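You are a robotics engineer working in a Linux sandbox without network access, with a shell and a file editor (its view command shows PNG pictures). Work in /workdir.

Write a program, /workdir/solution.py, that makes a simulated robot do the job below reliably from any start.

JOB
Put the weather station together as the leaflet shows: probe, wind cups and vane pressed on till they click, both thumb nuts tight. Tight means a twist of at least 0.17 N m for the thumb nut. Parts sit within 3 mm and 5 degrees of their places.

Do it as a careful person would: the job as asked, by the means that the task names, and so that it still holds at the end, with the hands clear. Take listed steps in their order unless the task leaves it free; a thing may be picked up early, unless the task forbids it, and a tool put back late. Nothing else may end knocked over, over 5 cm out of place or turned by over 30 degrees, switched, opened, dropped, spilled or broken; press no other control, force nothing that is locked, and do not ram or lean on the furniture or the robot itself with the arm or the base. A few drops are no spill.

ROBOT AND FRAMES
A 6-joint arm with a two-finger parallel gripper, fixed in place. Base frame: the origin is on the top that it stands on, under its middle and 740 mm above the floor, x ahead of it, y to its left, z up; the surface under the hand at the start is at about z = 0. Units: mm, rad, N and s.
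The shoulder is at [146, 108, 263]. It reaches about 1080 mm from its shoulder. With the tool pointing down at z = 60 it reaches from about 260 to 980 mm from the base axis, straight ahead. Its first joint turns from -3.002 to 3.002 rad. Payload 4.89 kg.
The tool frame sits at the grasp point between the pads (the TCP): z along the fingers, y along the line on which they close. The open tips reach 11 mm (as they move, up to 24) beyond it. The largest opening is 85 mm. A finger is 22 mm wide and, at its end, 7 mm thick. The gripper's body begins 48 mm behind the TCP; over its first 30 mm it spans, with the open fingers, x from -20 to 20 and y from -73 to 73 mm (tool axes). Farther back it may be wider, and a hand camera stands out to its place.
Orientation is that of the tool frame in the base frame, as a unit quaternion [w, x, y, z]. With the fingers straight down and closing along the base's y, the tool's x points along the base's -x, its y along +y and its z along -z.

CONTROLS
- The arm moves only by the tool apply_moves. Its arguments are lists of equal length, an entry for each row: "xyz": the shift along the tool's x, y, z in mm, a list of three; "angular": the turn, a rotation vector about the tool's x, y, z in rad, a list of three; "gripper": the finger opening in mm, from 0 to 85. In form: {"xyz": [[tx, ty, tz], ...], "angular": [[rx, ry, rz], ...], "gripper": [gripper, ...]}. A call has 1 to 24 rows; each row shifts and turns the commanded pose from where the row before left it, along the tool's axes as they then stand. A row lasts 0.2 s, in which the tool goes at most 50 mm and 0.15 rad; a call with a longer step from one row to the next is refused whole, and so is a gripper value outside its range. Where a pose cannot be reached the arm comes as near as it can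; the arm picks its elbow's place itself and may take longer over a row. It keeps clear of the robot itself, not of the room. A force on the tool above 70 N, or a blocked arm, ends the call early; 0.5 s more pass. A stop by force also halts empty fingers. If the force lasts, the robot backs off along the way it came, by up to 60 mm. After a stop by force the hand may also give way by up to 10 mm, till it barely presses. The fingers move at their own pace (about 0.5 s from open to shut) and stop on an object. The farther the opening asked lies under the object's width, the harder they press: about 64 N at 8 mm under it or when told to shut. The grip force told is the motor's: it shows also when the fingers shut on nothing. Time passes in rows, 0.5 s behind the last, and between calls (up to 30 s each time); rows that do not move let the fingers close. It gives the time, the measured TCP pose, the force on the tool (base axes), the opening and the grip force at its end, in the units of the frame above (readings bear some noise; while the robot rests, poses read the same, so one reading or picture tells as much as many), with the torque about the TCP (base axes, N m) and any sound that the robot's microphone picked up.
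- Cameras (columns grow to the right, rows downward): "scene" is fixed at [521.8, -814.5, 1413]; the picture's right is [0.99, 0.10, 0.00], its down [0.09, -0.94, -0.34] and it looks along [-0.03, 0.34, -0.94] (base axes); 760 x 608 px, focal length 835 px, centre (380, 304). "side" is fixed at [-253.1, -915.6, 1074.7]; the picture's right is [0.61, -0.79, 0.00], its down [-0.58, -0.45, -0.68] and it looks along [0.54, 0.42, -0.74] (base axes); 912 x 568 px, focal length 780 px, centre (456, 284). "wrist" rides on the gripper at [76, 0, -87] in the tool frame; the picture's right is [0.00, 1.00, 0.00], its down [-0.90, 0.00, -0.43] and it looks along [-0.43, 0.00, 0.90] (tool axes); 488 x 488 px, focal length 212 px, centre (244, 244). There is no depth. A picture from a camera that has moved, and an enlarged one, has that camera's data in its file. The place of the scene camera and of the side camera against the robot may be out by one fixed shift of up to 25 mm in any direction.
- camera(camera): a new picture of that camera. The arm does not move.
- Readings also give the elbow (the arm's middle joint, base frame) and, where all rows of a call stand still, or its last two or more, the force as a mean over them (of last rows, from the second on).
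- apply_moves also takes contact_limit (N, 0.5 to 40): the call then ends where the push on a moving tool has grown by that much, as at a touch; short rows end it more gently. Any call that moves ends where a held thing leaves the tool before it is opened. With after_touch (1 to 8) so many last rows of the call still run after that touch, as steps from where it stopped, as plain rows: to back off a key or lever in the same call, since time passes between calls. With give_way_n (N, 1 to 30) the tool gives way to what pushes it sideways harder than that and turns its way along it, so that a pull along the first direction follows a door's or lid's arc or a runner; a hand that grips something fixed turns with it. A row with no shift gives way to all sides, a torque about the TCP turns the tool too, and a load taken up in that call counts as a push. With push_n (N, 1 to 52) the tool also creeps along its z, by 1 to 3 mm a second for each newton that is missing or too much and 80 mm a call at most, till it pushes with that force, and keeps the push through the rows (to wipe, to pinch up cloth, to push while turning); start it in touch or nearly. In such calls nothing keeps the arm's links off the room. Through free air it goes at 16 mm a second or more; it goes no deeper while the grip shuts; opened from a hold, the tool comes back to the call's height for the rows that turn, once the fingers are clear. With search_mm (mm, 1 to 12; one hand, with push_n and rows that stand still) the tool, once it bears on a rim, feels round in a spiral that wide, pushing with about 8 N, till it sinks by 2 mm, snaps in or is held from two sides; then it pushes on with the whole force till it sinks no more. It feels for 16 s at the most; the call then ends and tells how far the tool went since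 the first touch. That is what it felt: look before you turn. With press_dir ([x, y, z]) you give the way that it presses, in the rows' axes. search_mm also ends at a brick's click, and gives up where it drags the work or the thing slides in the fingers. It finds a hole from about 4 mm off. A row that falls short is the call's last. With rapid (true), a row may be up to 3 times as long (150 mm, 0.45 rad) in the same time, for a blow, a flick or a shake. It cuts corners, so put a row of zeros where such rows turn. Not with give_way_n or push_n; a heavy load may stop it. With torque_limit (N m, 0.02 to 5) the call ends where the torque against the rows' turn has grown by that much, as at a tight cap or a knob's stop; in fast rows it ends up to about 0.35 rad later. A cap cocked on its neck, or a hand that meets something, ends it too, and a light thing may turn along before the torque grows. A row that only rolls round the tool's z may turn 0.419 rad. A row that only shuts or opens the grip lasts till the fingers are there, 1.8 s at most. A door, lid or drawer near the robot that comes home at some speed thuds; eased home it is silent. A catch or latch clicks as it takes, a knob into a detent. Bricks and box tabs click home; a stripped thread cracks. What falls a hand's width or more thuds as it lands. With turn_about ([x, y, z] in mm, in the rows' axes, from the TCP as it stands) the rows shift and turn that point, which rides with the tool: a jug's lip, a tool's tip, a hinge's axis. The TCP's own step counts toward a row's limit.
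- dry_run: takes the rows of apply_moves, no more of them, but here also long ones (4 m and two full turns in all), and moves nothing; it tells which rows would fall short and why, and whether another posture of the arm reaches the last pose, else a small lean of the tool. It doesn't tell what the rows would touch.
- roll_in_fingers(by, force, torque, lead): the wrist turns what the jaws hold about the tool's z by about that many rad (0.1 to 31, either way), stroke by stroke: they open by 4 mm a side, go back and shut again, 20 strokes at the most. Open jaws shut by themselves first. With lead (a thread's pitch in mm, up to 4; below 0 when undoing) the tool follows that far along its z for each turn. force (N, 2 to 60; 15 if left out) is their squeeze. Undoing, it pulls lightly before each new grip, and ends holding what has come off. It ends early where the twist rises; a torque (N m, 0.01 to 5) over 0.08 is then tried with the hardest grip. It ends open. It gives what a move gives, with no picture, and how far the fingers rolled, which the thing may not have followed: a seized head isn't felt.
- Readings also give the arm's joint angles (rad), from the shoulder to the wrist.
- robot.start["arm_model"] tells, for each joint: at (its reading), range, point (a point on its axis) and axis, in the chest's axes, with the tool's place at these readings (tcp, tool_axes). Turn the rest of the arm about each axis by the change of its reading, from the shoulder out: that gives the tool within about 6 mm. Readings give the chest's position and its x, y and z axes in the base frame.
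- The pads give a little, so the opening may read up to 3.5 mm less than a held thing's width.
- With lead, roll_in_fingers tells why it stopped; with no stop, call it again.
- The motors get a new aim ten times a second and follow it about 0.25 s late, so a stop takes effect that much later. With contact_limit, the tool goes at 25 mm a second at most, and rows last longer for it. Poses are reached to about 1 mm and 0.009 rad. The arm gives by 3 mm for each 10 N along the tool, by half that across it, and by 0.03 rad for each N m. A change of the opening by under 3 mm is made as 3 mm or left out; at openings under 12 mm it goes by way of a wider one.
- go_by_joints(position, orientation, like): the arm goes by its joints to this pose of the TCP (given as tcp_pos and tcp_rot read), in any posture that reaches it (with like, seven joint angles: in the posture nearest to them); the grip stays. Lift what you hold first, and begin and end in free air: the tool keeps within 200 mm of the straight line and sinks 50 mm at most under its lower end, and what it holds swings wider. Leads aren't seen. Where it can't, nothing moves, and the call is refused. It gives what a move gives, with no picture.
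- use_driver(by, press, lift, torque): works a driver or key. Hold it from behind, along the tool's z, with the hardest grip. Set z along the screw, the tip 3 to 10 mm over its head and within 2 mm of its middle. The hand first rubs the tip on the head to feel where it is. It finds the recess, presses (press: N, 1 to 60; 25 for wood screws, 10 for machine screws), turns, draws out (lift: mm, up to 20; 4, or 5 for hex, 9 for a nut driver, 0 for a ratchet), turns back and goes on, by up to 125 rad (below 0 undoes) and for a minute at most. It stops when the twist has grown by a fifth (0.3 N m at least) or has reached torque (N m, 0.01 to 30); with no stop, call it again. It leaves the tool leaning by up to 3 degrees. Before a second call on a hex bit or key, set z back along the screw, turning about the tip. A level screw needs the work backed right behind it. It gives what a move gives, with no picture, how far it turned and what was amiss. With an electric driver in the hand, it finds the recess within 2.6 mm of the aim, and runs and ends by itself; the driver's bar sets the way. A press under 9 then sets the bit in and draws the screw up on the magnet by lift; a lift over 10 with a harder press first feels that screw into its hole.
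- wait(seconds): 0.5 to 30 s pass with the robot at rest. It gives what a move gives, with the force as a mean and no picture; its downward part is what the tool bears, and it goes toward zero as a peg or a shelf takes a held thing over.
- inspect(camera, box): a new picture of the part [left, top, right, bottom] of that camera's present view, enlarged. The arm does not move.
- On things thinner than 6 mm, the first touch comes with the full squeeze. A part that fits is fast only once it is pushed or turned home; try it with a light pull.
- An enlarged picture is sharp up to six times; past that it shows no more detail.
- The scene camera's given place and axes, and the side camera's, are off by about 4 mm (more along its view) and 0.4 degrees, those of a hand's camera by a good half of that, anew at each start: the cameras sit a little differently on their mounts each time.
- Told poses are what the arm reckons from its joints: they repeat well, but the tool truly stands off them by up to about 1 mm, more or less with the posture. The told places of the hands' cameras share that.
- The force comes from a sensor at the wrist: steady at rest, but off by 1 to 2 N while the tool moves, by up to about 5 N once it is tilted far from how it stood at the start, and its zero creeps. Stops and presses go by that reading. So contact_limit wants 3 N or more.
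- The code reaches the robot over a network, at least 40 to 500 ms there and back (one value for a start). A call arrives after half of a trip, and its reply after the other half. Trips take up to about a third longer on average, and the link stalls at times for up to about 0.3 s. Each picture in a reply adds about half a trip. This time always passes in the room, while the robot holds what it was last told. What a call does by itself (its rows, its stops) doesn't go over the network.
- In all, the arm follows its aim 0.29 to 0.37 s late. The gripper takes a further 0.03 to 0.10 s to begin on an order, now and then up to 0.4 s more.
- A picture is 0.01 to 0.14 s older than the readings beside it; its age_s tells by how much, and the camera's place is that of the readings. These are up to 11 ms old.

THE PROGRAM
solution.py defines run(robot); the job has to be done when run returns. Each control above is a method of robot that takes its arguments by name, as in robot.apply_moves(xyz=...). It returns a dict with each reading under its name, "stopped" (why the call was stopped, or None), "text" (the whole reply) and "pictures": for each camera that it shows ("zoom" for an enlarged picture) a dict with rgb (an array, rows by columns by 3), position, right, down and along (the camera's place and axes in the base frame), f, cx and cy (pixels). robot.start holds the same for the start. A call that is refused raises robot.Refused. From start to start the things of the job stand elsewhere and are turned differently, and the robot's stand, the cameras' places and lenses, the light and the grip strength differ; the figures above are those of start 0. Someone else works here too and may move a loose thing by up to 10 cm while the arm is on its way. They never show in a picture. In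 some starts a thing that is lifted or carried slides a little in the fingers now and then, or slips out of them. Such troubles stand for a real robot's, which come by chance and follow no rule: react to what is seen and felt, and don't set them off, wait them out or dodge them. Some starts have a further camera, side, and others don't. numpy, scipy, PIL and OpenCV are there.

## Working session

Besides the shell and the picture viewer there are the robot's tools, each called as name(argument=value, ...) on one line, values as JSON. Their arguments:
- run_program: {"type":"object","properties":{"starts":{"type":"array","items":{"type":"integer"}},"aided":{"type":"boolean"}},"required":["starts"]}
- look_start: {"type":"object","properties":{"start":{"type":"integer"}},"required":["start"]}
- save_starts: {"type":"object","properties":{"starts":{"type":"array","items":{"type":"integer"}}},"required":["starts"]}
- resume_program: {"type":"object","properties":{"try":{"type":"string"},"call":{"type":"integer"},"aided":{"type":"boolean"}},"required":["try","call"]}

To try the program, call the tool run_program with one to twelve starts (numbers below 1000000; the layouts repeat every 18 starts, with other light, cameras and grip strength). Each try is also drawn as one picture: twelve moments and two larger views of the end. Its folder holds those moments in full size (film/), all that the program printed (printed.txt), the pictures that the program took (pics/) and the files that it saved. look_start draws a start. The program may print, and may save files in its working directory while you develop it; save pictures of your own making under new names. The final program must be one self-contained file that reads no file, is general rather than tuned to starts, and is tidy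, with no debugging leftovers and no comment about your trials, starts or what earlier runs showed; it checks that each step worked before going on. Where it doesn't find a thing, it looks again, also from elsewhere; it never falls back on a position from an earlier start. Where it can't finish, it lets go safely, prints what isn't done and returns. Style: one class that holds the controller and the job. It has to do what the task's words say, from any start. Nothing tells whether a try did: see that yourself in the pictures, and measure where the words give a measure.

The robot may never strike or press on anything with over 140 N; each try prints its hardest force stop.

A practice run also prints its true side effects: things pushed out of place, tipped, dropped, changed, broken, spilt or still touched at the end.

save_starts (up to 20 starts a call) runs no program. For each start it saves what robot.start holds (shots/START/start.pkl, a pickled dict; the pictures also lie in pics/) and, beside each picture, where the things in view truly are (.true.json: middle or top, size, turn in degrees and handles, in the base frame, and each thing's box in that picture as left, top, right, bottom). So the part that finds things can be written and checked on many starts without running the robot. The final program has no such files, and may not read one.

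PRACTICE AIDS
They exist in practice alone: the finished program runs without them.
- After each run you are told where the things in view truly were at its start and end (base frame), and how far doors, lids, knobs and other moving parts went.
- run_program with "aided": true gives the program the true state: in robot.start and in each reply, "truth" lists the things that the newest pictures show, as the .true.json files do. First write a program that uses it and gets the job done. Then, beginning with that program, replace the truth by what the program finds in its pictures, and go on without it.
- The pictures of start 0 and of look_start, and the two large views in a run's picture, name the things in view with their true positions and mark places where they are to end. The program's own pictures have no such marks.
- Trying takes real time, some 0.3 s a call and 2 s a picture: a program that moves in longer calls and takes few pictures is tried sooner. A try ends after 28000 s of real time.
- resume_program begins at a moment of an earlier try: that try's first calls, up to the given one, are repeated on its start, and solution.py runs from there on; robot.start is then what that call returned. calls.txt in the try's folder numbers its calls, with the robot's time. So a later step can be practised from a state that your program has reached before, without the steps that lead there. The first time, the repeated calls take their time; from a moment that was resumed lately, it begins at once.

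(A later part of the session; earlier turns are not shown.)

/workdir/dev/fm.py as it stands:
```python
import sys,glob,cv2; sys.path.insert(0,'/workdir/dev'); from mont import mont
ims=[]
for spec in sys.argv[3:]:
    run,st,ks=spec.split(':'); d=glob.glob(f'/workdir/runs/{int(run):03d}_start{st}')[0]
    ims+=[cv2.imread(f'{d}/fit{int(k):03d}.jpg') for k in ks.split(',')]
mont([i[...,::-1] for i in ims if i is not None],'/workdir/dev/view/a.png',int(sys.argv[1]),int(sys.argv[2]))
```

```bash
cd /workdir; sed -n 330,650p dev/src/60_ctrl.py
```

```text
        with suppress(*self.troubles):
            if self.leaflet and gap(0 * X) < 15 and self.check_leaflet() and gap(0 * X) < -4:
                far = next((far for far in range(15, 120, 5) if gap(aside(self.leaflet) * far) > 12), 120)
                self.slide_leaflet(self.leaflet.frame[:3, 3] + aside(self.leaflet) * far)
        self.sparing_leaflet = False
        self.leaflet = self.leaflet if self.leaflet_measured else None

    def calibrate(self):
        """Measures the station, and the hand camera's true place on the gripper, in views from all sides."""
        views, start = [], self.station.frame
        first = yaw_of(self.tool @ DOWN) + self.joints[5]
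        for x, turn, lean in ((40, 2.4, 0), (40, 1.6, .6), (SPEED_X + 20, .8, 0), (40, .8, 0), (40, 0, .6),
                              (VANE_X - 20, -.8, 0), (40, -.8, 0), (40, -1.6, .6), (40, -2.4, 0)):
            points = carry(start, list(product((x - 75, x + 75), (-45, 45), (50, ROD_TOP))))
            facing = spin(Z, first + turn) @ spin(Y, -lean) @ DOWN
            if any(self.travel(facing_point(facing, points.mean(0), distance)) for distance in (215, 260)):
                views.append(self.look("wrist", points))
                views[-1].hiders += shape_of(*self.built()[1:])
        if len(views) < 3:
            raise RuntimeError("the hand cannot get round the station")
        values, share = fit_edges(views, PARTS["station"].shape,
                                  lambda v, seen: (nudged(start, start, v), seen.told @ pose(v[6:9], v[9:])),
                                  (4, 4, 2, FIXED, FIXED, .02, 2.5, 2.5, 4, .005, .005, .005), 6)
        if share < CONVINCING:
            raise RuntimeError("the views of the station do not agree")
        self.station.frame, self.fixes["wrist"] = nudged(start, start, values), pose(values[6:9], values[9:])

    def register_overview(self, rough):
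        """Corrects the scene camera's place so that it shows the station where it truly is."""
        view = self.overview
        start = pose((middle_of(self.station) - middle_of(rough)) * (1, 1, 0)) @ view.frame
        values, share = fit_edges([view], PARTS["station"].shape, lambda v, seen: (self.station.frame, pose(v) @ start),
                                  (4, 4, 12), 6)
        view.frame = pose(values) @ start if share > .3 else start
        self.fixes["scene"] = inverse(view.told) @ view.frame

    def take_stock(self):
        """Measures the station and the cameras, and notes the loose things; tells whether it could."""
        try:
            rough = self.find_station()
            self.calibrate()
        except self.troubles as error:
            print(f"station: {error}")
            return False
        self.register_overview(rough)
        if not self.leaflet_measured:
            self.leaflet = self.find_leaflet(self.overview, self.station)
        self.update_things(self.overview, middle_of(self.station), WORK_RADIUS)
        return True

    def prepare(self):
        self.send(raised(self.tool, max(0, SAFE_HEIGHT - self.tool[2, 3])))
        self.clear_shoulder()
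        if not any(self.take_stock() for _ in range(3)):
            raise RuntimeError("the station could not be measured")

    def sight(self, kind, point):
        """Looks round a point on the table or on the station; returns the nearest loose thing of this kind, if any."""
        aloft = point[2] > ALOFT
        if not self.look_down_at(point + Z * 8, 270, [] if aloft else [self.station]):
            return None
        self.set_fingers(WIDE_OPEN)
        view = self.look()
        if aloft:
            self.things = [thing for thing in self.things if foot_of(thing)[2] < ALOFT]
            found = [self.perched(thing, view) for thing in detect(view, [kind], point, 75, fallen=kind, floor=point[2])]
        else:
            found = [thing for thing in self.update_things(view, point, 190) if thing.kind == kind]
        for thing in sorted(filter(None, found), key=lambda thing: norm(middle_of(thing) - point)):
            if aloft or kind == self.fallen:
                if self.measure_fallen(thing):
                    self.things += [thing] if aloft else []
                    return thing
            elif self.measure(thing, [self.look_closely(thing)], 3):
                return thing
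        return None

    def stack_top(self):
        return max([DECK] + [part.frame[2, 3] + (PLATE_HEIGHT + PARTS[part.kind].top) / 2
                             for part in self.fitted if part.kind in ("plate", "lid")])

    def perches(self):
        """Points on the station round which a falling thing may come to lie."""
        return list(carry(self.station.frame, [(0, 0, self.stack_top())] + [(x, 0, BEAM_TOP) for x in (-60, 45, 150)]))

    def perched(self, thing, view):
        """Moves a thing along the line of sight onto the level of the station that bears it; None if it is not loose there."""
        eye, middle, foot = view.frame[:3, 3], middle_of(thing), foot_of(thing)
        for level in sorted((self.stack_top(), POST_TOP + PIN_REST, RING_TOP, BEAM_TOP, FOOT_TOP), reverse=True):
            shift = (eye - middle) * (self.table() + level - foot[2]) / (eye - middle)[2]
            if clearance(np.array([[*(foot + shift - 2 * Z), PARTS[thing.kind].radius / 4]]), shape_of(*self.built())) < 0:
                loose = all(norm(middle + shift - middle_of(part)) > 8 for part in self.built()[1:])
                return altered(thing, frame=pose(shift) @ thing.frame) if loose else None
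        return None

    def note_fall(self, thing):
        """Notes that a thing has fallen from this pose, and where to look for it first."""
        point, self.fallen = middle_of(thing), thing.kind
        perches = [perch for perch in self.perches() if norm((perch - point)[:2]) < 110 and perch[2] < point[2]]
        self.leads = [*perches, point * (1, 1, 0)]

    def bare_table(self, point, radius):
        """What share of a ring round a point the scene camera has shown as bare table."""
        pixels = project(self.overview, point + COMPASS * radius).astype(int)
        pixels = pixels[in_picture(self.overview, pixels)]
        return self.overview.bare[pixels[:, 1], pixels[:, 0]].sum() / len(COMPASS)

    def places_for(self, kind):
        """The points round which to look for a loose thing: where it fell, where it was seen, then everywhere."""
        while self.leads:
            yield self.leads.pop(0)
        for again in (False, True):
            if again:
                self.update_things(self.survey(), middle_of(self.station), WORK_RADIUS)
            guesses = [thing for thing in self.things if thing.kind == kind]
            yield from map(foot_of, sorted(guesses, key=lambda thing: remoteness(middle_of(thing)) / 10 - thing.score))
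        yield from carry(self.station.frame, [X * (SPEED_X - 16), X * (VANE_X + 16)])
        yield from self.perches()
        round_about = carry(self.station.frame, list(product((40, -200, 280, -440, 520), (-130, 130), [0])))
        yield from (spot for spot in round_about if self.bare_table(spot, 90) > .3)

    def find(self, kind):
        """A loose thing of this kind, measured closely."""
        for point in self.places_for(kind):
            if thing := self.sight(kind, point):
                return thing
        raise RuntimeError(f"no loose {kind} is to be seen")

    # ------------------------------------------------------------ taking things

    def plan(self, thing, targets, rise):
        """The best way to take a thing and bring it down, from `rise` above, to one of these (pose, cost) targets."""
        width, solids = PARTS[thing.kind].width, self.obstacles(without=thing)
        beside = solids + shape_of(thing)

        @by_pose
        def unease(tool):
            return strain(joints_for(tool)) + self.wariness(tool)

        @by_pose
        def taking(tool):
            path = [joints_for(backed(tool, distance)) for distance in (0, 15, 30, APPROACH)]
            return min((crowding(self.room(path, width + spare, beside)) + cost + strain(path[-1]), width + spare)
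                       for spare, cost in ((18, 0), (10, .3)))

        @by_pose
        def setting(tool):
            path = [joints_for(backed(tool, distance)) for distance in (20, APPROACH)]
            path += [joints_for(raised(tool, height)) for height in np.arange(0, rise + 55, 10)]
            return crowding(min(self.room(path, width + spare, solids) for spare in (0, 10))) + strain(path[-1])

        frames, costs, options = np.array([frame for frame, _ in targets]), np.array([cost for _, cost in targets]), []
        floor = foot_of(thing)[2] + 1 if foot_of(thing)[2] > ALOFT else self.table()
        for tool, pick_cost in grasps(thing, floor, firm=rise > 0) if targets else ():
            ends = frames @ inverse(thing.frame) @ tool
            slants = np.arccos(np.clip(-ends[:, 2, 2], -1, 1))
            totals = costs + pick_cost + unease(tool) + 3 * slants ** 2 + .5 * (ends[:, 2, 0] > .3)
            options += [(totals[k], tool, ends[k], frames[k]) for k in np.flatnonzero((slants < MOST_SLANT) & (totals < 50))]
        best, least = None, 50
        for cost, tool, end, target in sorted(options, key=lambda option: option[0]):
            if cost > least - .1:
                break
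            if (cost := cost + taking(tool)[0]) < least and (cost := cost + unease(end)) < least:
                if (cost := cost + setting(end)) < least:
                    best, least = SimpleNamespace(grasp=inverse(thing.frame) @ tool, opening=taking(tool)[1], target=target), cost
        return best

    def pick(self, thing, plan):
        """Takes the thing as planned, lifts it a little and measures how it sits in the fingers."""
        model = PARTS[thing.kind]
        self.set_fingers(plan.opening)
        if not self.travel(backed(thing.frame @ plan.grasp, APPROACH)):
            self.mishaps.append(thing.frame @ plan.grasp)
            raise RuntimeError(f"there is no free way to the {thing.kind}")
        if not self.measure(thing, [self.look_closely(thing)], 1.5):
            raise RuntimeError(f"the {thing.kind} is no longer where it was")
        goal = thing.frame @ plan.grasp
        self.send(backed(goal, 22))
        self.send(backed(goal, 4), contact_limit=6)
        if apart(self.tool, goal) < 7:
            self.settle(backed(goal, 3), .5)
            self.send(goal, contact_limit=6)
        if apart(self.tool, goal) > 2.5:
            self.send(backed(goal, APPROACH))
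            raise RuntimeError(f"the fingers met something on their way to the {thing.kind}")
        self.set_fingers(model.width - 7)
        if not -4 < self.width - model.width < 2:
            self.set_fingers(plan.opening)
            self.send(backed(goal, APPROACH))
            raise RuntimeError(f"the fingers did not close on the {thing.kind}")
        self.things = [other for other in self.things if other is not thing]
        self.overview.bare |= cv2.dilate(outline(self.overview, thing).astype(np.uint8), np.ones((9, 9))) > 0
        self.held = thing_at(thing.kind, inverse(self.tool) @ thing.frame, 0)
        self.held.frame[1, 3] -= carry(self.held.frame, Z * model.pinch)[1]
        floor = foot_of(thing)[2]
        self.send(raised(self.tool, ROD_TOP + 2 - floor if floor > ALOFT else 2), contact_limit=10)
        self.send(backed(self.tool, APPROACH))
        self.measure_held()

    def measure_held(self):
        """Measures how the held thing sits in the fingers, searching more widely where it seems to have slid."""
        model, known = PARTS[self.held.kind], self.held.frame
        if self.width < model.width - 4.5:
            raise RuntimeError(SLIPPED)
        view = self.look_closely(self.held_thing())
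        view.hiders = view.hiders + shape_of(*self.built())
        pivot = pose(carry(known, Z * model.pinch))

        def refit(start, slack, freedom=1.):
            values, share = fit_edges([view], model.shape, lambda v, seen: (self.tool @ nudged(start, pivot, v), seen.frame),
                                      freedom * np.array([slack, .3, slack / 2, .01, slack / 40, slack / 120]), slack)
            return thing_at(self.held.kind, nudged(start, pivot, values), share)

        best = refit(known, 1.8)
        if self.held.score:
            unmoved = refit(known, 1, FIXED)
            best = unmoved if unmoved.score > best.score - .12 else best
        if best.score < .55:
            slid = max((refit(nudged(known, pivot, (x, 0, z, 0, tilt, 0)), 4)
                        for x, z, tilt in product((-5, 0, 5), (0, 6), (-.2, 0, .2))), key=lambda found: found.score)
            best = slid if slid.score > best.score + .2 else best
        if best.score < CONVINCING:
            raise RuntimeError(f"the {self.held.kind} does not sit in the fingers as it should")
        self.held = best

    def drag(self, thing):
        """Slides a thing toward open table with the shut finger tips pressed on its top; tells whether there was a way."""
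        solids, body = self.obstacles(without=thing), dots(thing)
        middle = np.append(middle_of(thing)[:2], body[:, 2].max())
        beside_bore = thing.frame[:3, 1] * 22 * (thing.kind == "plate")
        shifts = []
        for far, turn in product((70, 130), np.arange(16) * PI / 8):
            shift = (self.station.frame @ spin(Z, turn))[:3, 0] * far
            gaps = [clearance(moved(pose(shift * share), body), solids) for share in np.linspace(0, 1, 7)]
            if min(gaps) > min(3, gaps[0] - 1):
                shifts.append((remoteness(middle + shift) - gaps[-1] / 40, shift))
        self.set_fingers(0)
        for _, shift in sorted(shifts, key=lambda each: each[0])[:8]:
            def free(goal):
                path = [joints_for(pose(shift * share - Z * 25) @ goal) for share in np.linspace(0, 1, 7)]
                return self.room(path, 0, solids) > 2 and max(map(strain, path)) < 99

            spot = middle + beside_bore * np.sign(beside_bore @ shift)
            if self.travel_to_any(((raised(tool, 25), cost) for tool, cost in fingertip_poses(spot)), free):
                deepest = raised(self.tool, -25 - min(np.ptp(body[:, 2]), PLATE_HEIGHT + 1))
                if not (self.measure(thing, [self.look_closely(thing)], 3) and self.send(deepest, contact_limit=3)):
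                    raise RuntimeError(f"the {thing.kind} is no longer where it was")
                self.send(*(pose(shift * k / 12) @ self.tool for k in range(1, 13)),
                          push_n=5, press_dir=(-self.tool[2, :3]).tolist())
                thing.frame = pose(shift) @ thing.frame
                self.send(raised(self.tool, 40))
                return True
        return False

    def slide(self, thing, grips, opening, shift):
        """Takes a big thing by one of these grips and slides it along the table."""
        solids = self.obstacles()

        def free(goal):
            return self.room([joints_for(backed(goal, -depth)) for depth in range(0, 91, 15)], opening, solids) > 3

        self.set_fingers(opening)
        if not self.travel_to_any(((backed(grip, 90), k / 20) for k, grip in enumerate(grips)), free):
            raise RuntimeError(f"the fingers cannot get at the {thing.kind}")
        above = self.tool
        if self.send(backed(above, -90), contact_limit=6):
            self.send(above)
            raise RuntimeError(f"the fingers met something on their way to the {thing.kind}")
        self.set_fingers(0)
        self.send(*(pose(shift * k / 12) @ self.tool for k in range(1, 13)))
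        thing.frame = pose(shift) @ thing.frame
        self.set_fingers(opening)
        self.send(backed(self.tool, 90))

    def slide_station(self, shift):
        """Takes the station by its beam and slides it along the table."""
        frame, opening = self.station.frame, BEAM_WIDTH + 16
        if clearance(moved(pose(shift), dots(self.station)), shape_of(*self.things)) < 2:
            raise RuntimeError("there is no room to slide the station")
        self.slide(self.station, [frame @ pose((along, 0, 34 + tip_reach(opening)), Z * turn) @ spin(Y, lean) @ DOWN
                                  for lean, along, turn in product((0, .25, -.25), (-60, 42.5, 145), (0, PI))], opening, shift)
        self.station_shift = self.station_shift + shift
        self.calibrate()

    def uncover(self, thing):
        """Slides the station a little off a thing that lies under one of its beam's ends."""
        x, y, _ = carry(inverse(self.station.frame), middle_of(thing))
        covered = abs(y) < 50 and SPEED_X - 85 < x < VANE_X + 85 and foot_of(thing)[2] < ALOFT
        if not covered or norm(self.station_shift) > 2.5 * STATION_SHIFT:
            raise RuntimeError(f"the fingers cannot get at the {thing.kind}")
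        self.slide_station(self.station.frame[:3, 0] * STATION_SHIFT * np.sign(RAIN_X - x))

    def make_way(self, step, thing):
        """Slides the leaflet aside, for the time being, if it keeps the arm from a thing; tells whether it did."""
        known = self.leaflet
        for far in (50, 90) if known else ():
            self.leaflet = shifted = altered(known, frame=pose(aside(known) * far) @ known.frame)
            helps = self.plan(thing, self.seats(step), step.rise) or self.plan(thing, self.parking(thing.kind), 0)
            self.leaflet = known
            if helps and clearance(dots(self.station), shape_of(shifted)) > 5:
                self.slide_leaflet(shifted.frame[:3, 3])
                return True
        return False

    def holding_at(self, frame):
        """The tool pose that puts the held thing in this pose."""
        return frame @ inverse(self.held.frame)

    def let_go(self):
        """Opens the fingers and draws them back; returns the thing where it was left."""
        thing, self.held = self.held_thing(), None
        self.set_fingers(PARTS[thing.kind].width + 10)
        self.send(backed(self.tool, APPROACH))
        return thing

    def parking(self, kind, as_fallen=True):
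        """The poses in which a thing can be left on bare table in easy reach, with a cost for each.

        One that has landed upside down is left leaning, so that it tips over the right way, or else as it is.
        """
        model, solids, spots = PARTS[kind], self.obstacles(), []
```

```bash
cd /workdir; sed -n 650,960p dev/src/60_ctrl.py
```

```text
        model, solids, spots = PARTS[kind], self.obstacles(), []
        rests = [(rest, 0) for rest in model.rests]
        for fall in model.falls if kind == self.fallen else ():
            if lean_of(fall) < 2:
                rests.append((fall, 0))
            else:
                rests += [(grounded(model, spin(X, LEANING), drop), drop / 10) for drop in (0, 25)] + [(fall, 18)] * as_fallen
        for x, y in product(range(-480, 570, 40), range(-240, 250, 40)):
            spot = carry(self.station.frame, (x, y, 0))
            if remoteness(spot) < 2.5 and self.bare_table(spot, model.radius + 25) > .9:
                gap = clearance(balls(spot, spot + Z * 60, model.radius + 30, 3), solids)
                spots.append((remoteness(spot) + norm(spot - self.tool[:3, 3]) / 400 - gap / 15 + 3, x, y, gap))
        chosen = []
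        for cost, x, y, gap in sorted(spots):
            spot = self.station.frame @ pose((x, y, 0))
            if gap > -10 and len(chosen) < 9 and all(apart(spot, other) > 75 for _, other in chosen):
                chosen.append((cost, spot))
        return [(spot @ spin(Z, turn) @ centred(model, rest), cost + extra)
                for (cost, spot), (rest, extra), turn in product(chosen, rests, np.arange(12) * PI / 6)]

    def put_down(self, step):
        """Lays the held thing on the table, if possible so that it can be taken on from there."""
        solids, righted = self.obstacles(), self.parking(step.kind, as_fallen=False)
        goals = [(raised(tool, 25), cost + 3 * (PI - lean_of(tool)) ** 2) for frame, cost in self.parking(step.kind)
                 if PI - lean_of(tool := self.holding_at(frame)) < MOST_SLANT]

        def roomy(goal):
            return self.room([joints_for(raised(goal, -25)), joints_for(backed(goal, 25))], self.width + 10, solids) > -.5

        def handy(goal):
            thing = thing_at(step.kind, raised(goal, -25) @ self.held.frame)
            if not roomy(goal):
                return False
            if lean_of(thing.frame) > 2:
                return self.plan(thing, righted, 0)
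            return abs(lean_of(thing.frame) - LEANING) < .1 or self.plan(thing, self.seats(step), step.rise)

        if not (self.travel_to_any(goals, handy) or self.travel_to_any(goals, roomy)):
            raise RuntimeError(f"there is nowhere to put the {step.kind} down")
        self.send(raised(self.tool, -29), contact_limit=4)
        self.things.append(thing_at(step.kind, grounded(PARTS[step.kind], self.let_go().frame, self.table())))

    # ------------------------------------------------------------ fitting things

    def seats(self, step):
        """The poses in which a part may be set on its place, with a cost for each; the vane may be turned later."""
        period = PARTS[step.kind].period
        turns = np.arange(0, 2 * PI - .01, period if 0 < period < 2 * PI else PI / 6)
        return [(self.station.frame @ step.seat @ spin(Z, turn), 2 * (period == 2 * PI and turn > 0)) for turn in turns]

    def check_station(self, step, seat):
        """Measures the station afresh round a place, with the held thing carried above or beside it."""
        hover = self.holding_at(raised(self.station.frame @ seat, step.rise + 25))
        mark = step.seat[:3, 3] + Z * step.rise

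        def merit(tool):
            hiders = placed(tool, hand_shape(self.width) + shape_of(self.held)) + shape_of(*self.built()[1:])
            seen = visible_edges(altered(self.lenses["wrist"], frame=tool @ self.mount, hiders=hiders),
                                 PARTS["station"].shape, self.station.frame)
            return (seen.scale * np.exp(-norm(seen.points - mark) / 40)).sum() * unit(seen.eye - mark)[2] ** 4

        vantages = [pose(shift) @ hover for shift in (0 * X, *COMPASS[::2] * 40, *COMPASS[1::2] * 80 + Z * 20)]
        points = mark + np.array(list(product((-50, 50), (-45, 45), (-30, 0))))
        for vantage in islice(filter(self.travel, sorted(vantages, key=merit, reverse=True)), 2):
            if self.measure(self.station, [self.look("wrist", carry(self.station.frame, points))], 2.5, turning=False):
                return
        raise RuntimeError("the station is not to be seen where it was")

    def set_on(self, step, seat):
        """Lowers the held thing onto its place by touch; where it catches at the entry, tries round about."""
        for attempt, offset in enumerate(((0, 0), (0, 0), (1, 0), (-1, 0), (0, 1), (0, -1), (2, 0), (-2, 0))):
            if attempt < 2:
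                self.check_station(step, seat)
            sideways = unit(self.holding_at(self.station.frame @ seat)[:3, 1] * (1, 1, 0))
            frame = pose(.9 * (offset[0] * np.cross(sideways, Z) + offset[1] * sideways)) @ self.station.frame @ seat
            if not self.travel(self.holding_at(raised(frame, step.rise + 15))):
                self.mishaps.append(self.holding_at(frame))
                raise RuntimeError(f"there is no free way to the place of the {step.name}")
            self.measure_held()
            above = self.holding_at(raised(frame, step.rise + 3))
            if not self.send(above, contact_limit=5):
                self.settle(above)
                stop = step.rest - 1.5 if step.fastening == "click" else -4
                self.send(raised(self.tool, stop - step.rise - 3), contact_limit=7)
            if (inverse(frame) @ self.held_thing().frame)[2, 3] < step.rest + 2:
                return
            self.send(raised(above, 12), contact_limit=15)
        raise RuntimeError(f"the {step.name} would not go on")

    @staticmethod
    def turned_off(step, frame):
        """Whether a part that is to be pressed home points the wrong way in this pose on the station."""
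        period = PARTS[step.kind].period
        return step.fastening == "click" and period > 0 and abs(wrap(yaw_of(frame), period)) > .045

    def push_down(self, step, sideways=0 * X):
        """Pushes a part down in small steps, along a line `sideways` off the tool; tells whether it clicked."""
        self.clicked, start, unloaded, ordered = False, self.tool, self.force, 0 * X
        with suppress(RuntimeError):
            while not (self.clicked or ordered[2] < -36 or norm(self.force - unloaded) > PRESS_FORCE
                       or (start - self.tool)[2, 3] > step.rest + 4):
                shift = (sideways * (ordered[2] < -3) + (start - self.tool)[:3, 3]) * (1, 1, 0) - 2 * Z
                ordered = ordered + shift
                self.send(*[pose(shift) @ self.tool] * 2)
            self.send(*[pose(sideways + (self.tool - start)[2, 3] * Z - ordered) @ self.tool] * 2)
        return self.clicked

    def leave_on(self, step, seat, home=False):
        """Records that a part now rests on the station, or has been pressed home there."""
        part = thing_at(step.kind, raised(seat, 0 if home else step.rest))
        self.fitted.append(altered(part, fast=home or not step.fastening, tries=0))

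    def bring(self, step, thing):
        """Takes a part to its place and leaves it there; where it lies awkwardly, only moves it somewhere better."""
        if plan := self.plan(thing, self.seats(step), step.rise):
            seat = inverse(self.station.frame) @ plan.target
            self.pick(thing, plan)
            self.set_on(step, seat)
            self.leave_on(step, seat, home=step.kind == "probe" and self.push_down(step))
            self.let_go()
        elif plan := self.plan(thing, self.parking(thing.kind), 0):
            self.pick(thing, plan)
            self.put_down(step)
        elif not (self.make_way(step, thing) or self.drag(thing)):
            self.uncover(thing)

    def check_part(self, step):
        """Looks at the part last set on the station and notes how it is turned; forgets it if it is not there."""
        turns = {"probe": SOCKET_PLAY, "wheel": PIN_PLAY, "vane": PIN_PLAY}.get(step.kind, [0 * X])
        for distance in (190, 230, 170):
            thing = self.built()[-1]
            starts = [(thing.frame @ pose(turn=turn), 0) for turn in turns]
            if self.look_down_at(middle_of(thing), distance) and self.measure_among(
                    thing, [self.look_closely(thing)], starts, 1.2 if step.kind == "probe" else 2):
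                record = self.fitted[-1]
                record.frame = record.frame @ spin(Z, yaw_of(inverse(self.station.frame @ record.frame) @ thing.frame))
                return thing
            self.mishaps.append(self.tool)
        self.fitted.pop()
        self.note_fall(thing)
        raise RuntimeError(f"the {thing.kind} is not on the station")

    def hover_over(self, step, height, opening):
        """Takes the upright hand to a part's place, with the tips of these fingers `height` above its seat."""
        goal = self.station.frame @ step.seat @ pose(Z * (height + tip_reach(opening)))
        self.set_fingers(opening)
        if not self.travel_to_any((goal @ spin(Z, turn) @ pose(Z * 25) @ DOWN, 0) for turn in np.arange(12) * PI / 6):
            raise RuntimeError(f"there is no free way to the {step.name}")
        goal = goal @ spin(Z, yaw_of(inverse(goal) @ self.tool @ DOWN)) @ DOWN
        if self.send(goal, contact_limit=6):
            raise RuntimeError(f"the fingers met something above the {step.name}")
        self.settle(goal)
        return goal

    def feel_top(self, step):
        """Touches a part's top with the shut fingers and tells how far it stands off its seat."""
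        margin = step.rest + 6
        above = self.hover_over(step, PARTS[step.kind].top + margin, 0)
        self.send(backed(above, -margin - 4), contact_limit=3)
        return margin - apart(self.tool, above)

    def press_home(self, step, thing):
        """Presses on a part with the shut fingers until it clicks, drawing its top back on the way if it leans."""
        if self.feel_top(step) < -2.5:
            self.fitted.pop()
            self.note_fall(thing)
            raise RuntimeError(f"the {step.name} is not on the station")
        clicked = self.push_down(step, -thing.frame[:3, 2] * (1, 1, 0) * PARTS[step.kind].top)
        self.send(raised(self.tool, 12))
        if not clicked and self.feel_top(step) > step.rest / 2:
            raise RuntimeError(f"the {step.name} did not click")
        self.send(backed(self.tool, 25))

    def tighten(self, step):
        """Runs the nut down its rod until the twist reaches the torque, and feels that it is seated."""
        opening, height = PARTS["nut"].width + 10, self.fitted[-1].frame[2, 3] - step.seat[2, 3]
        above = self.hover_over(step, 24, opening)
        for _ in range(4):
            goal = backed(above, max(height + 3.5, 5) - 24)
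            if self.send(pose(goal[:3, 3] - self.tool[:3, 3]) @ self.tool, contact_limit=6):
                raise RuntimeError(f"the fingers met something at the {step.name}")
            self.settle(pose(goal[:3, 3] - self.tool[:3, 3]) @ self.tool)
            reply = self.note(self.robot.roll_in_fingers(by=31 if height > 3 else 16, force=15, torque=NUT_TORQUE,
                                                         lead=THREAD_PITCH))
            height -= reply["fingers rolled"] / (2 * PI) * THREAD_PITCH
            if reply["stopped"]:
                break
        self.send(backed(self.tool, APPROACH))
        height = self.feel_top(step)
        self.send(backed(self.tool, 25))
        self.fitted[-1].frame = raised(step.seat, max(height, 0))
        if "torque" not in str(reply["stopped"]) or height > 1.5:
            raise RuntimeError(f"the {step.name} did not come tight")

    # ------------------------------------------------------------ the job

    def relocate_station(self):
        """Makes sure that the station stands where it stood, and else measures it anew."""
        if not self.look_down_at(middle_of(self.station), 400):
            raise RuntimeError("there is no free way to the station")
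        seen, known = altered(self.station), self.station.frame
        if self.measure(seen, [self.look()], 4) and norm(carry(seen.frame - known, [X * SPEED_X, X * VANE_X])).max() < 4:
            return
        for found in detect(self.look(), ["station"], middle_of(seen), 200, lambda frame: frame[:3, 0] @ known[:3, 0] > .5)[:1]:
            self.station.frame = raised(found.frame, known[2, 3])
            if not self.measure(self.station, [self.look()], 6):
                self.station.frame = known
        self.calibrate()

    def recover(self, step):
        """Gets the hand clear and empty, and makes sure of where the station is."""
        self.send(*[self.tool] * 3)
        if self.held and self.width < PARTS[self.held.kind].width - 4.5:
            lost, self.held = self.held_thing(), None
            self.note_fall(lost)
            place = inverse(self.station.frame @ step.seat) @ lost.frame
            if norm(place[:2, 3]) < 4 and len(self.fitted) == self.done:
                self.leave_on(step, step.seat @ spin(Z, yaw_of(place)))
        if not self.held:
            self.set_fingers(min(WIDE_OPEN, self.width + 6))
            self.send(backed(self.tool, 25), contact_limit=20)
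        self.send(raised(self.tool, np.clip(190 - self.tool[2, 3], 0, 110)), contact_limit=20)
        self.relocate_station()
        if self.held:
            self.put_down(step)

    def advance(self, step):
        """Does what is next for a step of the leaflet; tells whether the step is now seen to be done."""
        if len(self.fitted) == self.done:
            if not self.leaflet_measured:
                self.check_leaflet()
            self.bring(step, self.find(step.kind))
            return False
        thing, record = self.check_part(step), self.fitted[-1]
        if self.turned_off(step, record.frame) and not record.fast:
            self.fitted.pop()
            self.things.append(thing)
            self.bring(step, thing)
        elif not record.fast or lean_of(thing.frame) > MOST_LEAN[min(record.tries, 2)]:
            record.tries += 1
            if step.fastening == "click":
                self.press_home(step, thing)
            else:
                self.tighten(step)
            record.frame, record.fast = raised(record.frame, (step.seat - record.frame)[2, 3]), True
        elif norm(self.station_shift) > STATION_SHIFT + 1:
            self.slide_station(-self.station_shift)
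        else:
            return True
        return False

    def fit(self, step):
        """Carries out one step of the leaflet, in as many rounds as it takes."""
        self.mishaps, self.leads, errors, troubled = [], [], [], False
        for _ in range(30):
            try:
                if troubled:
                    self.recover(step)
                troubled = False
                if self.advance(step):
                    return
            except self.troubles as error:
                print(f"{step.name}: {error}")
                self.mishaps.append(self.tool)
                errors.append(str(error))
                troubled = True
                if errors.count(str(error)) > 3 and str(error) != SLIPPED:
                    break
        raise RuntimeError(f"the {step.name} could not be fitted")

    def stand_down(self):
        """Sets down what the fingers hold on whatever is below it, and lifts the hand clear."""
        if self.held:
            self.send(raised(self.tool, -self.tool[2, 3]), contact_limit=4)
            self.let_go()
        self.send(raised(self.tool, max(0, 250 - self.tool[2, 3])), contact_limit=15)

    def put_leaflet_back(self):
        for _ in range(3):
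            with suppress(*self.troubles):
                self.sparing_leaflet = False
                self.check_leaflet()
                self.sparing_leaflet = shoulder_gap(self.joints[:1], shape_of(self.leaflet)) > 0
                return self.slide_leaflet(self.leaflet_home)
        print("Not done: the leaflet is not back in its place.")

    def work(self):
        try:
            self.prepare()
            for step in STEPS[self.done:]:
                self.fit(step)
                self.done += 1
            print("The weather station is assembled.")
        except self.troubles as error:
            print(f"Stopped: {error}. Not done: {', '.join(step.name for step in STEPS[self.done:])}.")
        with suppress(*self.troubles):
            self.stand_down()
        if self.leaflet_home is not None:
            self.put_leaflet_back()


def run(robot):
    Assembler(robot).work()
```

```bash
cd /workdir; cat dev/src/20_parts.py dev/src/50_plan.py
```

```text
# ---------------------------------------------------------------- the parts
# Each has its origin in the middle of its underside and z upward as it is fitted.
# The station's origin lies on the table under the probe's socket, with x toward the vane's post.
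# The railing is given in the frame of the leaflet, which stands roughly parallel to it.

SPEED_X, RAIN_X, VANE_X, ROD_Y, BEAM_WIDTH, PLATE_HEIGHT, PIN_REST = -110, 85, 195, 32, 43.8, 16, 1.6
ALOFT, FOOT_TOP, BEAM_TOP, DECK, RING_TOP, POST_TOP, PIN_TOP, ROD_TOP = 6, 10, 50, 56, 76, 95, 107, 131.5


def station_shape():
    shape = [solid((0, FOOT_TOP), 2, "dark", (127, 48), (42.5, 0, 0)),
             solid((29, BEAM_TOP), 3, "white", (174.4, 18.9), (42.5, 0, 0), low=0, top=1),
             solid((BEAM_TOP, DECK), 6.4, "white", (12.65, 35.6), top=1),
             solid((DECK, 66), 8.9, "dark", low=-1, top=-1, side=-1),
             solid((BEAM_TOP, 63.9), 29.1, "white", at=X * RAIN_X, top=0),
             solid((63.9, 74), 24.5, "white", at=X * RAIN_X),
             solid((74, RING_TOP), (24.5, 22.5), "white", at=X * RAIN_X),
             solid(RING_TOP, 11.9, "dark", at=X * RAIN_X, top=-1)]
    for y in (-ROD_Y, ROD_Y):
        shape += [solid((DECK, ROD_TOP - 1), 2.95, at=Y * y, side=0),
                  solid((ROD_TOP - 1, ROD_TOP), (2.95, 2), at=Y * y, top=0)]
    for x, radius in ((SPEED_X, 3), (VANE_X, 4.5)):
        shape += [solid((BEAM_TOP, POST_TOP), (14, 10.05), "white", at=X * x, top=0, side=0),
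                  solid((POST_TOP, PIN_TOP - 1), radius, at=X * x, side=0),
                  solid((PIN_TOP - 1, PIN_TOP), (radius, radius - 1.05), at=X * x, top=0)]
    return shape


def plate_shape(*middle):
    return [solid((0, 9), 14.8, "white", (12.25, 35.25), low=1, top=1),
            solid((9, PLATE_HEIGHT), (14.8, 6.8), "white", (12.25, 35.25)), *middle,
            *(solid(PLATE_HEIGHT, 3.6, at=Y * y, top=-1) for y in (-ROD_Y, ROD_Y))]


def hub_shape(colour):
    return [solid((0, 12.4), 14.95, colour, low=0, top=0, side=0), solid((12.4, 47), 11, colour, side=0),
            solid((47, 50), (11, 8), colour, top=0, side=0)]


def wheel_shape():
    steps = np.radians([0, 22.5, 45, 67.5, 89])
    arm = [solid(16.9 * np.sin(pair), 16.9 * np.cos(pair), "black", at=(50, 2, 19), turn=X * PI / 2,
                 low=0 if pair[0] == 0 else None, side=0) for pair in zip(steps, steps[1:])]
    arm.append(solid((16, 22), 0, "black", (12, 2), X * 22))
    return hub_shape("black") + [body for k in range(3) for body in placed(spin(Z, k * 2 * PI / 3), arm)]


def vane_shape():
    boom = [solid((-44, 32), 0, "red", (3, 3)), solid((-60, -44), 5.45, top=0, side=0), solid((-74.5, -60), (.3, 5.45), side=0)]
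    fin = [solid((-1, 1), 0, "red", (4.3, (high - low) / 2), (x, 0, (high + low) / 2), X * PI / 2)
           for x, low, high in ((35, 17.4, 27.6), (43.5, 13.8, 33), (52, 10.2, 38.4), (60.5, 7, 43), (69, 6.6, 43.4))]
    rim_line = [(x, 0, z) for x, z in ((32, 19.2), (60.2, 7), (72.9, 7), (72.9, 43), (60.3, 43), (32, 25.1))]
    fin += [bar(start, end, 1, colour="red", side=0) for start, end in zip(rim_line, rim_line[1:])]
    return hub_shape("red") + placed(pose(Z * 22, Y * PI / 2), boom) + fin


def part(shape, colour, rests, period, falls=(), **grip):
    """`rests` are the poses in which it lies on the table, `falls` further ones in which it may land.

    It looks the same after a turn by `period`.
    The fingers take it where it is `width` thick, at the height `pinch`, with their tips `bite` beyond.
    """
    hulls = np.array([corners(body) for body in shape])
    points = np.vstack([carry(body.frame, rim(body, end, 18)[0]) for body in shape for end in (0, 1)])
    points = points[np.unique((points / 5).round(), axis=0, return_index=True)[1]]
    middle = (hulls.min((0, 1)) + hulls.max((0, 1))) / 2 * (1 if period == 2 * PI else Z)
    return SimpleNamespace(shape=shape, colour=colour, rests=rests, falls=list(falls), period=period, hulls=hulls,
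                           points=points, middle=middle, radius=norm(hulls - middle).max(), top=hulls[..., 2].max(), **grip)


def centred(model, rest):
    """The pose `rest`, shifted so that the part's middle lies over the origin."""
    return pose(-carry(rest, model.middle) * (1, 1, 0)) @ rest


def grounded(model, frame, floor):
    """The pose raised or lowered so that the part's lowest point is at this height."""
    return raised(frame, floor - lowest(model, frame))


def lowest(model, frame):
    return carry(frame, model.hulls)[..., 2].min()


def on_side(radius):
    return pose(Z * radius, X * PI / 2)


def overturned(height):
    return pose(Z * height, X * PI)


UPRIGHT = [np.eye(4)]
BOARD = pose((0, -20, 132), X * 1.05)
RAILING = [solid((0, 150), 0, half=(1500, 300), at=Y * 475, turn=Z * turn) for turn in (-.15, .15)]
PARTS = {
    "station": part(station_shape(), "white", UPRIGHT, 2 * PI),
    "leaflet": part(placed(BOARD, [solid((-3, 0), 0, "paper", (211, 152), top=0)]) + [solid((0, 2), 0, None, (208, 92))],
                    "paper", UPRIGHT, 2 * PI),
    "holder": part([solid((0, 9), 2, "orange", (26.5, 26.5)), solid((9, 23), 12, "orange", top=0, side=0),
                    solid(23, 5.25, top=-1)], "orange", UPRIGHT, PI / 2),
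    "probe": part([solid((0, 1.4), (3.1, 4.3), low=0, side=0), solid((1.4, 9), 4.3, side=0),
                   solid((9, 29), 7.5, "orange", low=0, top=0, side=0), solid((29, 43), 7, "steel", side=0),
                   solid((43, 46), (7, 5), "steel", top=0, side=0)],
                  "orange", [on_side(7.5)], 0, width=15, pinch=23, bite=11),
    "plate": part(plate_shape(solid(PLATE_HEIGHT, 0, "collar", (16, 17)), solid(PLATE_HEIGHT, 12.1, "bore", top=-1)),
                  "white", UPRIGHT, PI, [overturned(16)], width=54, pinch=7, bite=5.5),
    "lid": part(plate_shape(solid((PLATE_HEIGHT, 17.1), 0, "cell", (15.95, 16.95), top=-1)), "white", UPRIGHT, PI,
                [overturned(17.1)], width=54, pinch=7, bite=5.5),
    "nut": part([solid(0, 4.3, low=0), solid((0, 4), 7, "brass", low=0),
                 solid((4, 14), 12.3, "brass", low=0, top=0, side=0), solid(14, 3.3, top=0)],
                "brass", UPRIGHT, 0, [on_side(12.3), overturned(14)], width=24.6, pinch=9, bite=5.5),
    "funnel": part([solid((0, 60), 28.95, "black", low=0, top=0, side=0), solid(60, 24.9, "black", top=0)],
                   "black", UPRIGHT, 0, [on_side(29)], width=58, pinch=46, bite=14),
    "wheel": part(wheel_shape(), "black", UPRIGHT, 2 * PI / 3, width=22, pinch=40, bite=11),
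    "vane": part(vane_shape(), "red", [pose(Z * 16.8, X * 1.698) @ spin(Z, turn) for turn in (-.145, PI + .145)],
                 2 * PI, UPRIGHT, width=22, pinch=43, bite=10),
}


def step(name, kind, at, entry, rest=0., fastening=None):
    """A part's seat on the station. It first meets the station at the height `entry`, and when merely
    set on it rests `rest` above its seat, to be fastened there by a "click" or a "thread"."""
    return SimpleNamespace(name=name, kind=kind, seat=pose(at), rise=entry - at[2], rest=rest, fastening=fastening)


STEPS = [step("probe", "probe", (0, 0, 57), 66, 6, "click"),
         *(step(f"louver plate {k + 1}", "plate", (0, 0, DECK + k * PLATE_HEIGHT), ROD_TOP) for k in range(3)),
         step("solar lid", "lid", (0, 0, DECK + 3 * PLATE_HEIGHT), ROD_TOP),
         *(step(f"thumb nut {k + 1}", "nut", (0, y, DECK + 4 * PLATE_HEIGHT), ROD_TOP, 5.7, "thread")
           for k, y in enumerate((-ROD_Y, ROD_Y))),
         step("rain funnel", "funnel", (RAIN_X, 0, 64), RING_TOP),
         step("wind cups", "wheel", (SPEED_X, 0, POST_TOP), PIN_TOP, PIN_REST, "click"),
         step("wind vane", "vane", (VANE_X, 0, POST_TOP), PIN_TOP, PIN_REST, "click")]


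def thing_at(kind, frame, score=1.):
    return SimpleNamespace(kind=kind, frame=frame, score=score)


def middle_of(thing):
    return carry(thing.frame, PARTS[thing.kind].middle)


def foot_of(thing):
    """The point under a thing's middle that is level with its lowest."""
    return np.append(middle_of(thing)[:2], lowest(PARTS[thing.kind], thing.frame))


def dots(thing):
    """Points all over a thing, as balls of no size."""
    points = carry(thing.frame, PARTS[thing.kind].points)
    return np.c_[points, np.zeros(len(points))]


def shape_of(*things):
    return [body for thing in things for body in placed(thing.frame, PARTS[thing.kind].shape)]


# ---------------------------------------------------------------- ways of taking and viewing things

def grasps(thing, floor, firm):
    """The tool poses from which the fingers can take a thing where it lies, with a cost for each.

    The pads reach past the axis of a lying thing; for a firm grasp they reach well past it,
    and they take a plate by its middle only.
    """
    model, lying = PARTS[thing.kind], lean_of(thing.frame) > 1
    sides, degrees = np.arange(24) * PI / 12, [0, 6, 12, 18, 25, 32]
    if lean_of(thing.frame) > 2:
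        sides, degrees = sides[::2], [125, 132, 139, 146, 156, 168, 180]
    elif lying:
        sides, degrees = np.arange(48) * PI / 24, [30, 37, 44, 51, 58, 75, 90, 105, 125, 135]
    shifts = (0, 30, -30) if model.period == PI and not firm else (0,)
    if model.period == PI:
        sides = (PI / 2, -PI / 2)
    tips = [(x, y * (model.width / 2 + 12), tip_reach(model.width)) for x in (-11, 11) for y in (-1, 1)]
    leans = np.unique(wrap(np.radians([*degrees, *np.negative(degrees)])).round(4))
    for side, lean, shift in product(sides, leans, shifts):
        tool = thing.frame @ pose((0, shift, model.pinch), Z * side) @ spin(Y, lean) @ DOWN
        tool = backed(tool, tip_reach(model.width) - model.bite)
        slant, roll = PI - lean_of(tool), abs(tool[2, 1])
        if slant > 1 or roll > .52:
            continue
        up = unit(Z - tool[2, 1] * tool[:3, 1])
        tool = pose(up * max(0, floor + 1.2 - carry(tool, tips)[:, 2].min()) / up[2]) @ tool
        depth = ((carry(thing.frame, Z * model.pinch) - carry(tool, tips)) @ up).max()
        if lying and depth > (3.5 if firm else 1):
            yield tool, 2 * roll + slant ** 2 + max(0, 6 - depth) / 2 + abs(shift) / 5
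        elif not lying and carry(inverse(thing.frame) @ tool, tips)[:, 2].min() < model.pinch + 5:
            yield tool, 2 * roll + 6 * slant ** 2 + abs(shift) / 5


def landings(thing, floor):
    """The poses in which a fallen thing may lie, on any side, level or propped up, with a handicap for the latter."""
    model, frames = PARTS[thing.kind], [thing.frame]
    for rest in model.rests + model.falls:
        spot = pose(np.append(middle_of(thing)[:2], floor), Z * (yaw_of(thing.frame) - yaw_of(rest)))
        if abs(rest[2, 2]) > .9:
            leans = np.array([0 * X, X * .12, X * -.12, X * .25, X * -.25, Y * .25, Y * -.25, Y * .5, Y * -.5])
            frames += [grounded(model, spot @ centred(model, rest) @ pose(turn=lean), floor) for lean in leans]
        else:
            frames += [spot @ spin(Z, k * PI / 6) @ centred(model, rest) for k in range(1 if model.period else 12)]
    return [(frame, .12 * askew(frame)) for frame in frames]


def fingertip_poses(point):
    """Tool poses in which the lowest edge of the shut fingers touches a point, with a cost for each."""
    outward = unit((point - SHOULDER) * (1, 1, 0))
    for lean, quarter in product(np.arange(-4, 5) * .2, range(4)):
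        facing = spin(np.cross(outward, Z), lean) @ spin(Z, np.arctan2(outward[1], outward[0]) + quarter * PI / 2) @ DOWN
        tips = carry(facing, list(product((-11, 11), (-7, 7), [tip_reach(0)])))
        yield pose(point - tips[tips[:, 2] < tips[:, 2].min() + .1].mean(0)) @ facing, 3 * abs(lean)


def facing_point(facing, target, distance):
    """The tool pose, turned as `facing`, whose camera sees the target from this distance, clear of the fingers."""
    return pose(target - carry(facing @ CAMERA, unit(np.array([0, -.32, 1])) * distance)) @ facing


def viewpoints(target, distance):
    """Tool poses from which the hand camera looks down at a point, with a cost for each."""
    across = np.cross(unit((target - SHOULDER) * (1, 1, 0)), Z)
    for lean in [across * angle for angle in (0, .25, -.25, .5, -.5, .75)] + [*COMPASS * .8]:
        for yaw in np.arange(12) * PI / 6:
            yield facing_point(pose(turn=lean) @ spin(Z, yaw) @ DOWN, target, distance), 4 * norm(lean)


def lifted(tool, height, outward):
    """The joints for this pose raised to a height and moved outward, or as near to that as the arm reaches."""
    way = unit((tool[:3, 3] - SHOULDER) * (1, 1, 0))
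    for shift in (0, -40, 40, -80, 80, -130, 130, -200, -280, -400):
        joints = joints_for(pose(way * (outward + shift) + Z * max(0, height - tool[2, 3])) @ tool)
        if joints is not None and joints[1] > -.38:
            return joints
    return None


def detours(start, goal, load):
    """Lists of stops, as joint angles, on ways from one tool pose to another; those that keep a load low come first."""
    if load and norm((goal - start)[:2, 3]) > 170:
        climb = np.diff([carry(tool @ load.frame, PARTS[load.kind].points)[:, 2].min() for tool in (start, goal)])[0]
        for beside in sorted((pose(way * 130) @ goal for way in COMPASS), key=lambda tool: apart(tool, start))[:6 * (climb > 50)]:
            yield [joints_for(raised(beside, -climb)), joints_for(beside)]
    for outward, height in product((0, 130, -130), (0, 130, 180, 230, 290, 350, 430)):
        yield [lifted(start, height, outward), lifted(goal, height, outward)]


def sweep(stops):
    """Joint angles in small steps along straight lines in joint space, pausing at each stop."""
    path = [stops[0]]
    for start, end in zip(stops, stops[1:]):
        if np.abs(end - start).max() > .008:
            count = max(np.abs(end - start).max() / .11, apart(links(start)[-1], links(end)[-1]) / 32)
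            path += [*np.linspace(start, end, int(count) + 2)[1:], end]
    return path + [stops[-1]]


def strain(joints):
    """A cost for postures near the ends of the arm's reach or of its joints' ranges."""
    if joints is None or abs(joints[4] - PI / 2) > 1.25 or joints[1] < -.38:
        return 99
    return 3 * max(0, .5 - joints[2]) + 8 * max(0, -.05 - joints[1]) + .04 * joints[5] ** 2 + 2 * max(0, abs(joints[5]) - 2.7)


def remoteness(point):
    """A cost for places far from the middle of the arm's reach."""
    return abs(norm((point - SHOULDER)[:2]) - 600) / 100


def aside(leaflet):
    """The way along the leaflet that leads away from the robot."""
    return leaflet.frame[:3, 0] * np.sign(leaflet.frame[:3, 0] @ (leaflet.frame[:3, 3] - SHOULDER))


def crowding(gap):
    """A cost for passing things closely."""
    return 99 if gap < 1.5 else .15 * max(0, 8 - gap) + .6 * max(0, 4 - gap)
```

```bash
cd /workdir; sed -n '150,160p;165,171p;182,188p' runs/053_start207/calls.txt | cut -c1-420; cat dev/hooks.py; cat dev/e6.py
```

```text
150 362.3 s inspect
151 370.1 s apply_moves
152 375.8 s apply_moves
153 379.9 s apply_moves
154 380.0 s inspect
155 382.2 s apply_moves
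156 385.4 s apply_moves
157 386.3 s apply_moves
158 391.9 s apply_moves
159 393.2 s apply_moves
160 395.4 s apply_moves
165 410.5 s apply_moves
166 416.2 s apply_moves
167 420.3 s apply_moves
168 420.4 s inspect
169 422.7 s apply_moves
170 424.0 s apply_moves
171 425.7 s apply_moves
182 455.9 s apply_moves
183 461.6 s apply_moves
184 461.7 s inspect
185 463.9 s apply_moves
186 465.3 s apply_moves
187 466.7 s apply_moves
188 468.4 s apply_moves


# ================= dev hooks
import pickle, time, os
np.set_printoptions(suppress=True)
_fit=fit_edges; _N=[0]; _LOG=[]
def fit_edges(views,solids,locate,spread,slack):
    v,share=_fit(views,solids,locate,spread,slack)
    import inspect as _i
    who=_i.stack()[1].function
    if _i.stack()[2].function=='measure_among' and len(_i.stack()[2].frame.f_locals['starts'])>1 and who=='measure': return v,share
    for view in views[:4]:
        frame,cam=locate(v,view); w=SimpleNamespace(**{**vars(view),'frame':cam})
        im=view.rgb.copy(); s=visible_edges(w,solids,frame); m=match_edges(w,solids,frame,.5)
        for p,q,wt,sc in zip(s.pixels,m.pixels,m.weight,m.scale):
            ok=wt>.1 and norm(p-q)/sc<max(.3,1/sc)
            cv2.circle(im,tuple((p*8).astype(int)),10,(0,255,0) if ok else (255,0,255),-1,cv2.LINE_AA,3)
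        cv2.putText(im,f'{_N[0]} {who} {share:.2f}',(4,16),0,.55,(255,255,0),2)
        cv2.imwrite(f'fit{_N[0]:03d}.jpg',im[...,::-1]); _N[0]+=1
    log(f'  fit{_N[0]-1} {who} {share:.2f}',np.round(v[:3],2),np.round(v[3:6],3),np.round(v[6:],3) if len(v)>6 else '')
    return v,share
def log(*a):
    with open('log.txt','a') as f: print(*a,file=f)
class Spy:
    def __init__(s,r): s._r=r; s.start=r.start; s.Refused=r.Refused; s.n=0; s.last=r.start
    def __getattr__(s,name):
        f=getattr(s._r,name)
        def g(**k):
            r=f(**k); s.n+=1; s.last=r
            if name not in('camera','inspect'):
                o={a:b for a,b in k.items() if a not in('xyz','angular','gripper')}
                if r.get('stopped') or 'heard' in r or name!='apply_moves':
                    log(f"  #{s.n} t{r.get('t')} {name} {o} z{r.get('tcp_pos')} F{r.get('ft_force')} T{r.get('torque')} w{r.get('gripper_width')} stop={str(r.get('stopped')).replace('the force on the tool changed by as much as was asked','TOUCH').split(';')[0]}",{a:b for a,b in r.items() if a not in KNOWN and not a.startswith('stopped')})
            return r
        return g
KNOWN={'t','tcp_pos','tcp_rot','ft_force','torque','gripper_width','gripper_force','joint angles','elbow',"joints allow a turn about the tool's z of",'stopped','text','pictures','truth','chest position','chest axes'}
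def truths(A,kind):
    T=A.robot.last.get('truth') or []
    if isinstance(T,dict): T=T['things']
    return [(t['centre'],t['yaw'],t['tilt']) for t in T if t['name'].split()[-1]==kind]
def keep(A,name):
    A.ncall=A.robot.n; d={k:v for k,v in vars(A).items() if k not in('robot','troubles') and not callable(v)}
    pickle.dump(d,open(f'state_{name}.pkl','wb')); log('STATE',name,'call',A.robot.n)
def begin(robot):
    if 'scene' in robot.start.get('pictures',{}) and robot.start.get('t',1)==0: return Assembler(Spy(robot)),None
    run_,name=open('/workdir/dev/resume.txt').read().split()
    A=Assembler.__new__(Assembler); vars(A).update(pickle.load(open(f'/workdir/runs/{run_}/state_{name}.pkl','rb'))); A.robot=Spy(robot); A.troubles=(RuntimeError,ValueError,robot.Refused); A.robot.n=A.ncall if hasattr(A,'ncall') else 0
    return A,name

_among=Assembler.measure_among
def measure_among(self,thing,views,starts,slack):
    ok=_among(self,thing,views,starts,slack)
    if len(starts)>1:
        def among(): fit_edges([altered(v,hiders=v.hiders+shape_of(*[b for b in self.built() if apart(b.frame,thing.frame)>4])) for v in views],PARTS[thing.kind].shape,lambda v,seen:(thing.frame,seen.frame),(FIXED,)*3,1)
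        among(); log('  among',round(thing.score,2),'lean',np.degrees(lean_of(thing.frame)).round(1))
    return ok
Assembler.measure_among=measure_among


# full job with logging; FAST skips the run-down of the nuts
FAST=True
def _wrap(name):
    f=getattr(Assembler,name)
    def g(self,*a,**k):
        t0=time.time()
        if name=='fit': keep(self,f's{self.done}')
        log(f'>{name}',*[getattr(x,'name',getattr(x,'kind',x if isinstance(x,str) else '')) for x in a],f'#{self.robot.n}')
        try: r=f(self,*a,**k)
        except Exception as e:
            log(f'!{name}',repr(e)[:200],'tcp',self.tool[:3,3].round(),'F',self.force); raise
        if name=='check_part': log('  seen',(inverse(self.station.frame)@r.frame)[:3,3].round(1),np.degrees(yaw_of(self.fitted[-1].frame)).round(1),*(['lean',np.degrees(lean_of(r.frame)).round(1),[t[2] for t in truths(self,'probe')]] if r.kind=='probe' else []),'fast',self.fitted[-1].fast)
        if name=='find': log('  at',middle_of(r).round(),'r',norm((middle_of(r)-SHOULDER)[:2]).round())
        if name=='pick': log('  width',self.width,'lean',np.degrees(PI-lean_of(self.tool)).round())
        if name=='set_on': log('  height',(inverse(self.station.frame@a[1])@self.held_thing().frame)[:3,3].round(1))
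        if name=='feel_top': log('  top',round(r,2))
        if name=='check_leaflet' and self.leaflet: log('  leaflet',self.leaflet.frame[:2,3].round(1),np.degrees(yaw_of(self.leaflet.frame)).round(1))
        if name=='prepare': log('  station',self.station.frame[:3,3].round(1),np.degrees(yaw_of(self.station.frame)).round(2),[(t.kind,middle_of(t)[:2].round().tolist(),round(float(t.score),2)) for t in self.things+[self.leaflet] if t])
        if name in('fit','prepare'): log(f'  real {time.time()-t0:.0f}')
        return r
    setattr(Assembler,name,g)
for _n in 'prepare fit find pick put_down set_on check_station press check_part press_home feel_top tighten recover survey drag uncover calibrate check_leaflet clear_shoulder slide put_leaflet_back make_way'.split():
    if hasattr(Assembler,_n): _wrap(_n)
def run(robot):
    A,at=begin(robot)
    if FAST:
        for i,s in enumerate(STEPS):
            if s.kind=='nut': STEPS[i]=altered(s,fastening=None,seat=raised(s.seat,s.rest),rest=0,rise=s.rise-s.rest)
    if at: A.prepare=lambda:None
    try: A.work()
    except Exception:
        import traceback; log(traceback.format_exc()[-900:]); print('CRASH')
    if 'truth' in robot.start:
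        A.robot.camera(camera='scene'); T=A.robot.last['truth']; T=T['things'] if isinstance(T,dict) else T
        log('TRUTH',[(t['name'].split()[-1],t['tilt']) for t in T if t['tilt']])
```

```bash
cd /workdir; python3 dev/fm.py 3 420 053:207:23,26,28,31,37,38; ls runs/053_start207/pics | head -50
```

```text
000_scene.json
000_scene.png
000_side.json
000_side.png
000_wrist.json
000_wrist.png
002_scene.json
002_scene.png
005_wrist.json
005_wrist.png
017_wrist.json
017_wrist.png
018_scene.json
018_scene.png
021_scene.json
021_scene.png
024_wrist.json
024_wrist.png
028_zoom.json
028_zoom.png
030_zoom.json
030_zoom.png
033_zoom.json
033_zoom.png
035_zoom.json
035_zoom.png
038_zoom.json
038_zoom.png
040_zoom.json
040_zoom.png
043_zoom.json
043_zoom.png
045_zoom.json
045_zoom.png
048_zoom.json
048_zoom.png
049_scene.json
049_scene.png
053_scene.json
053_scene.png
057_wrist.json
057_wrist.png
058_zoom.json
058_zoom.png
063_wrist.json
063_wrist.png
065_wrist.json
065_wrist.png
068_wrist.json
068_wrist.png
```

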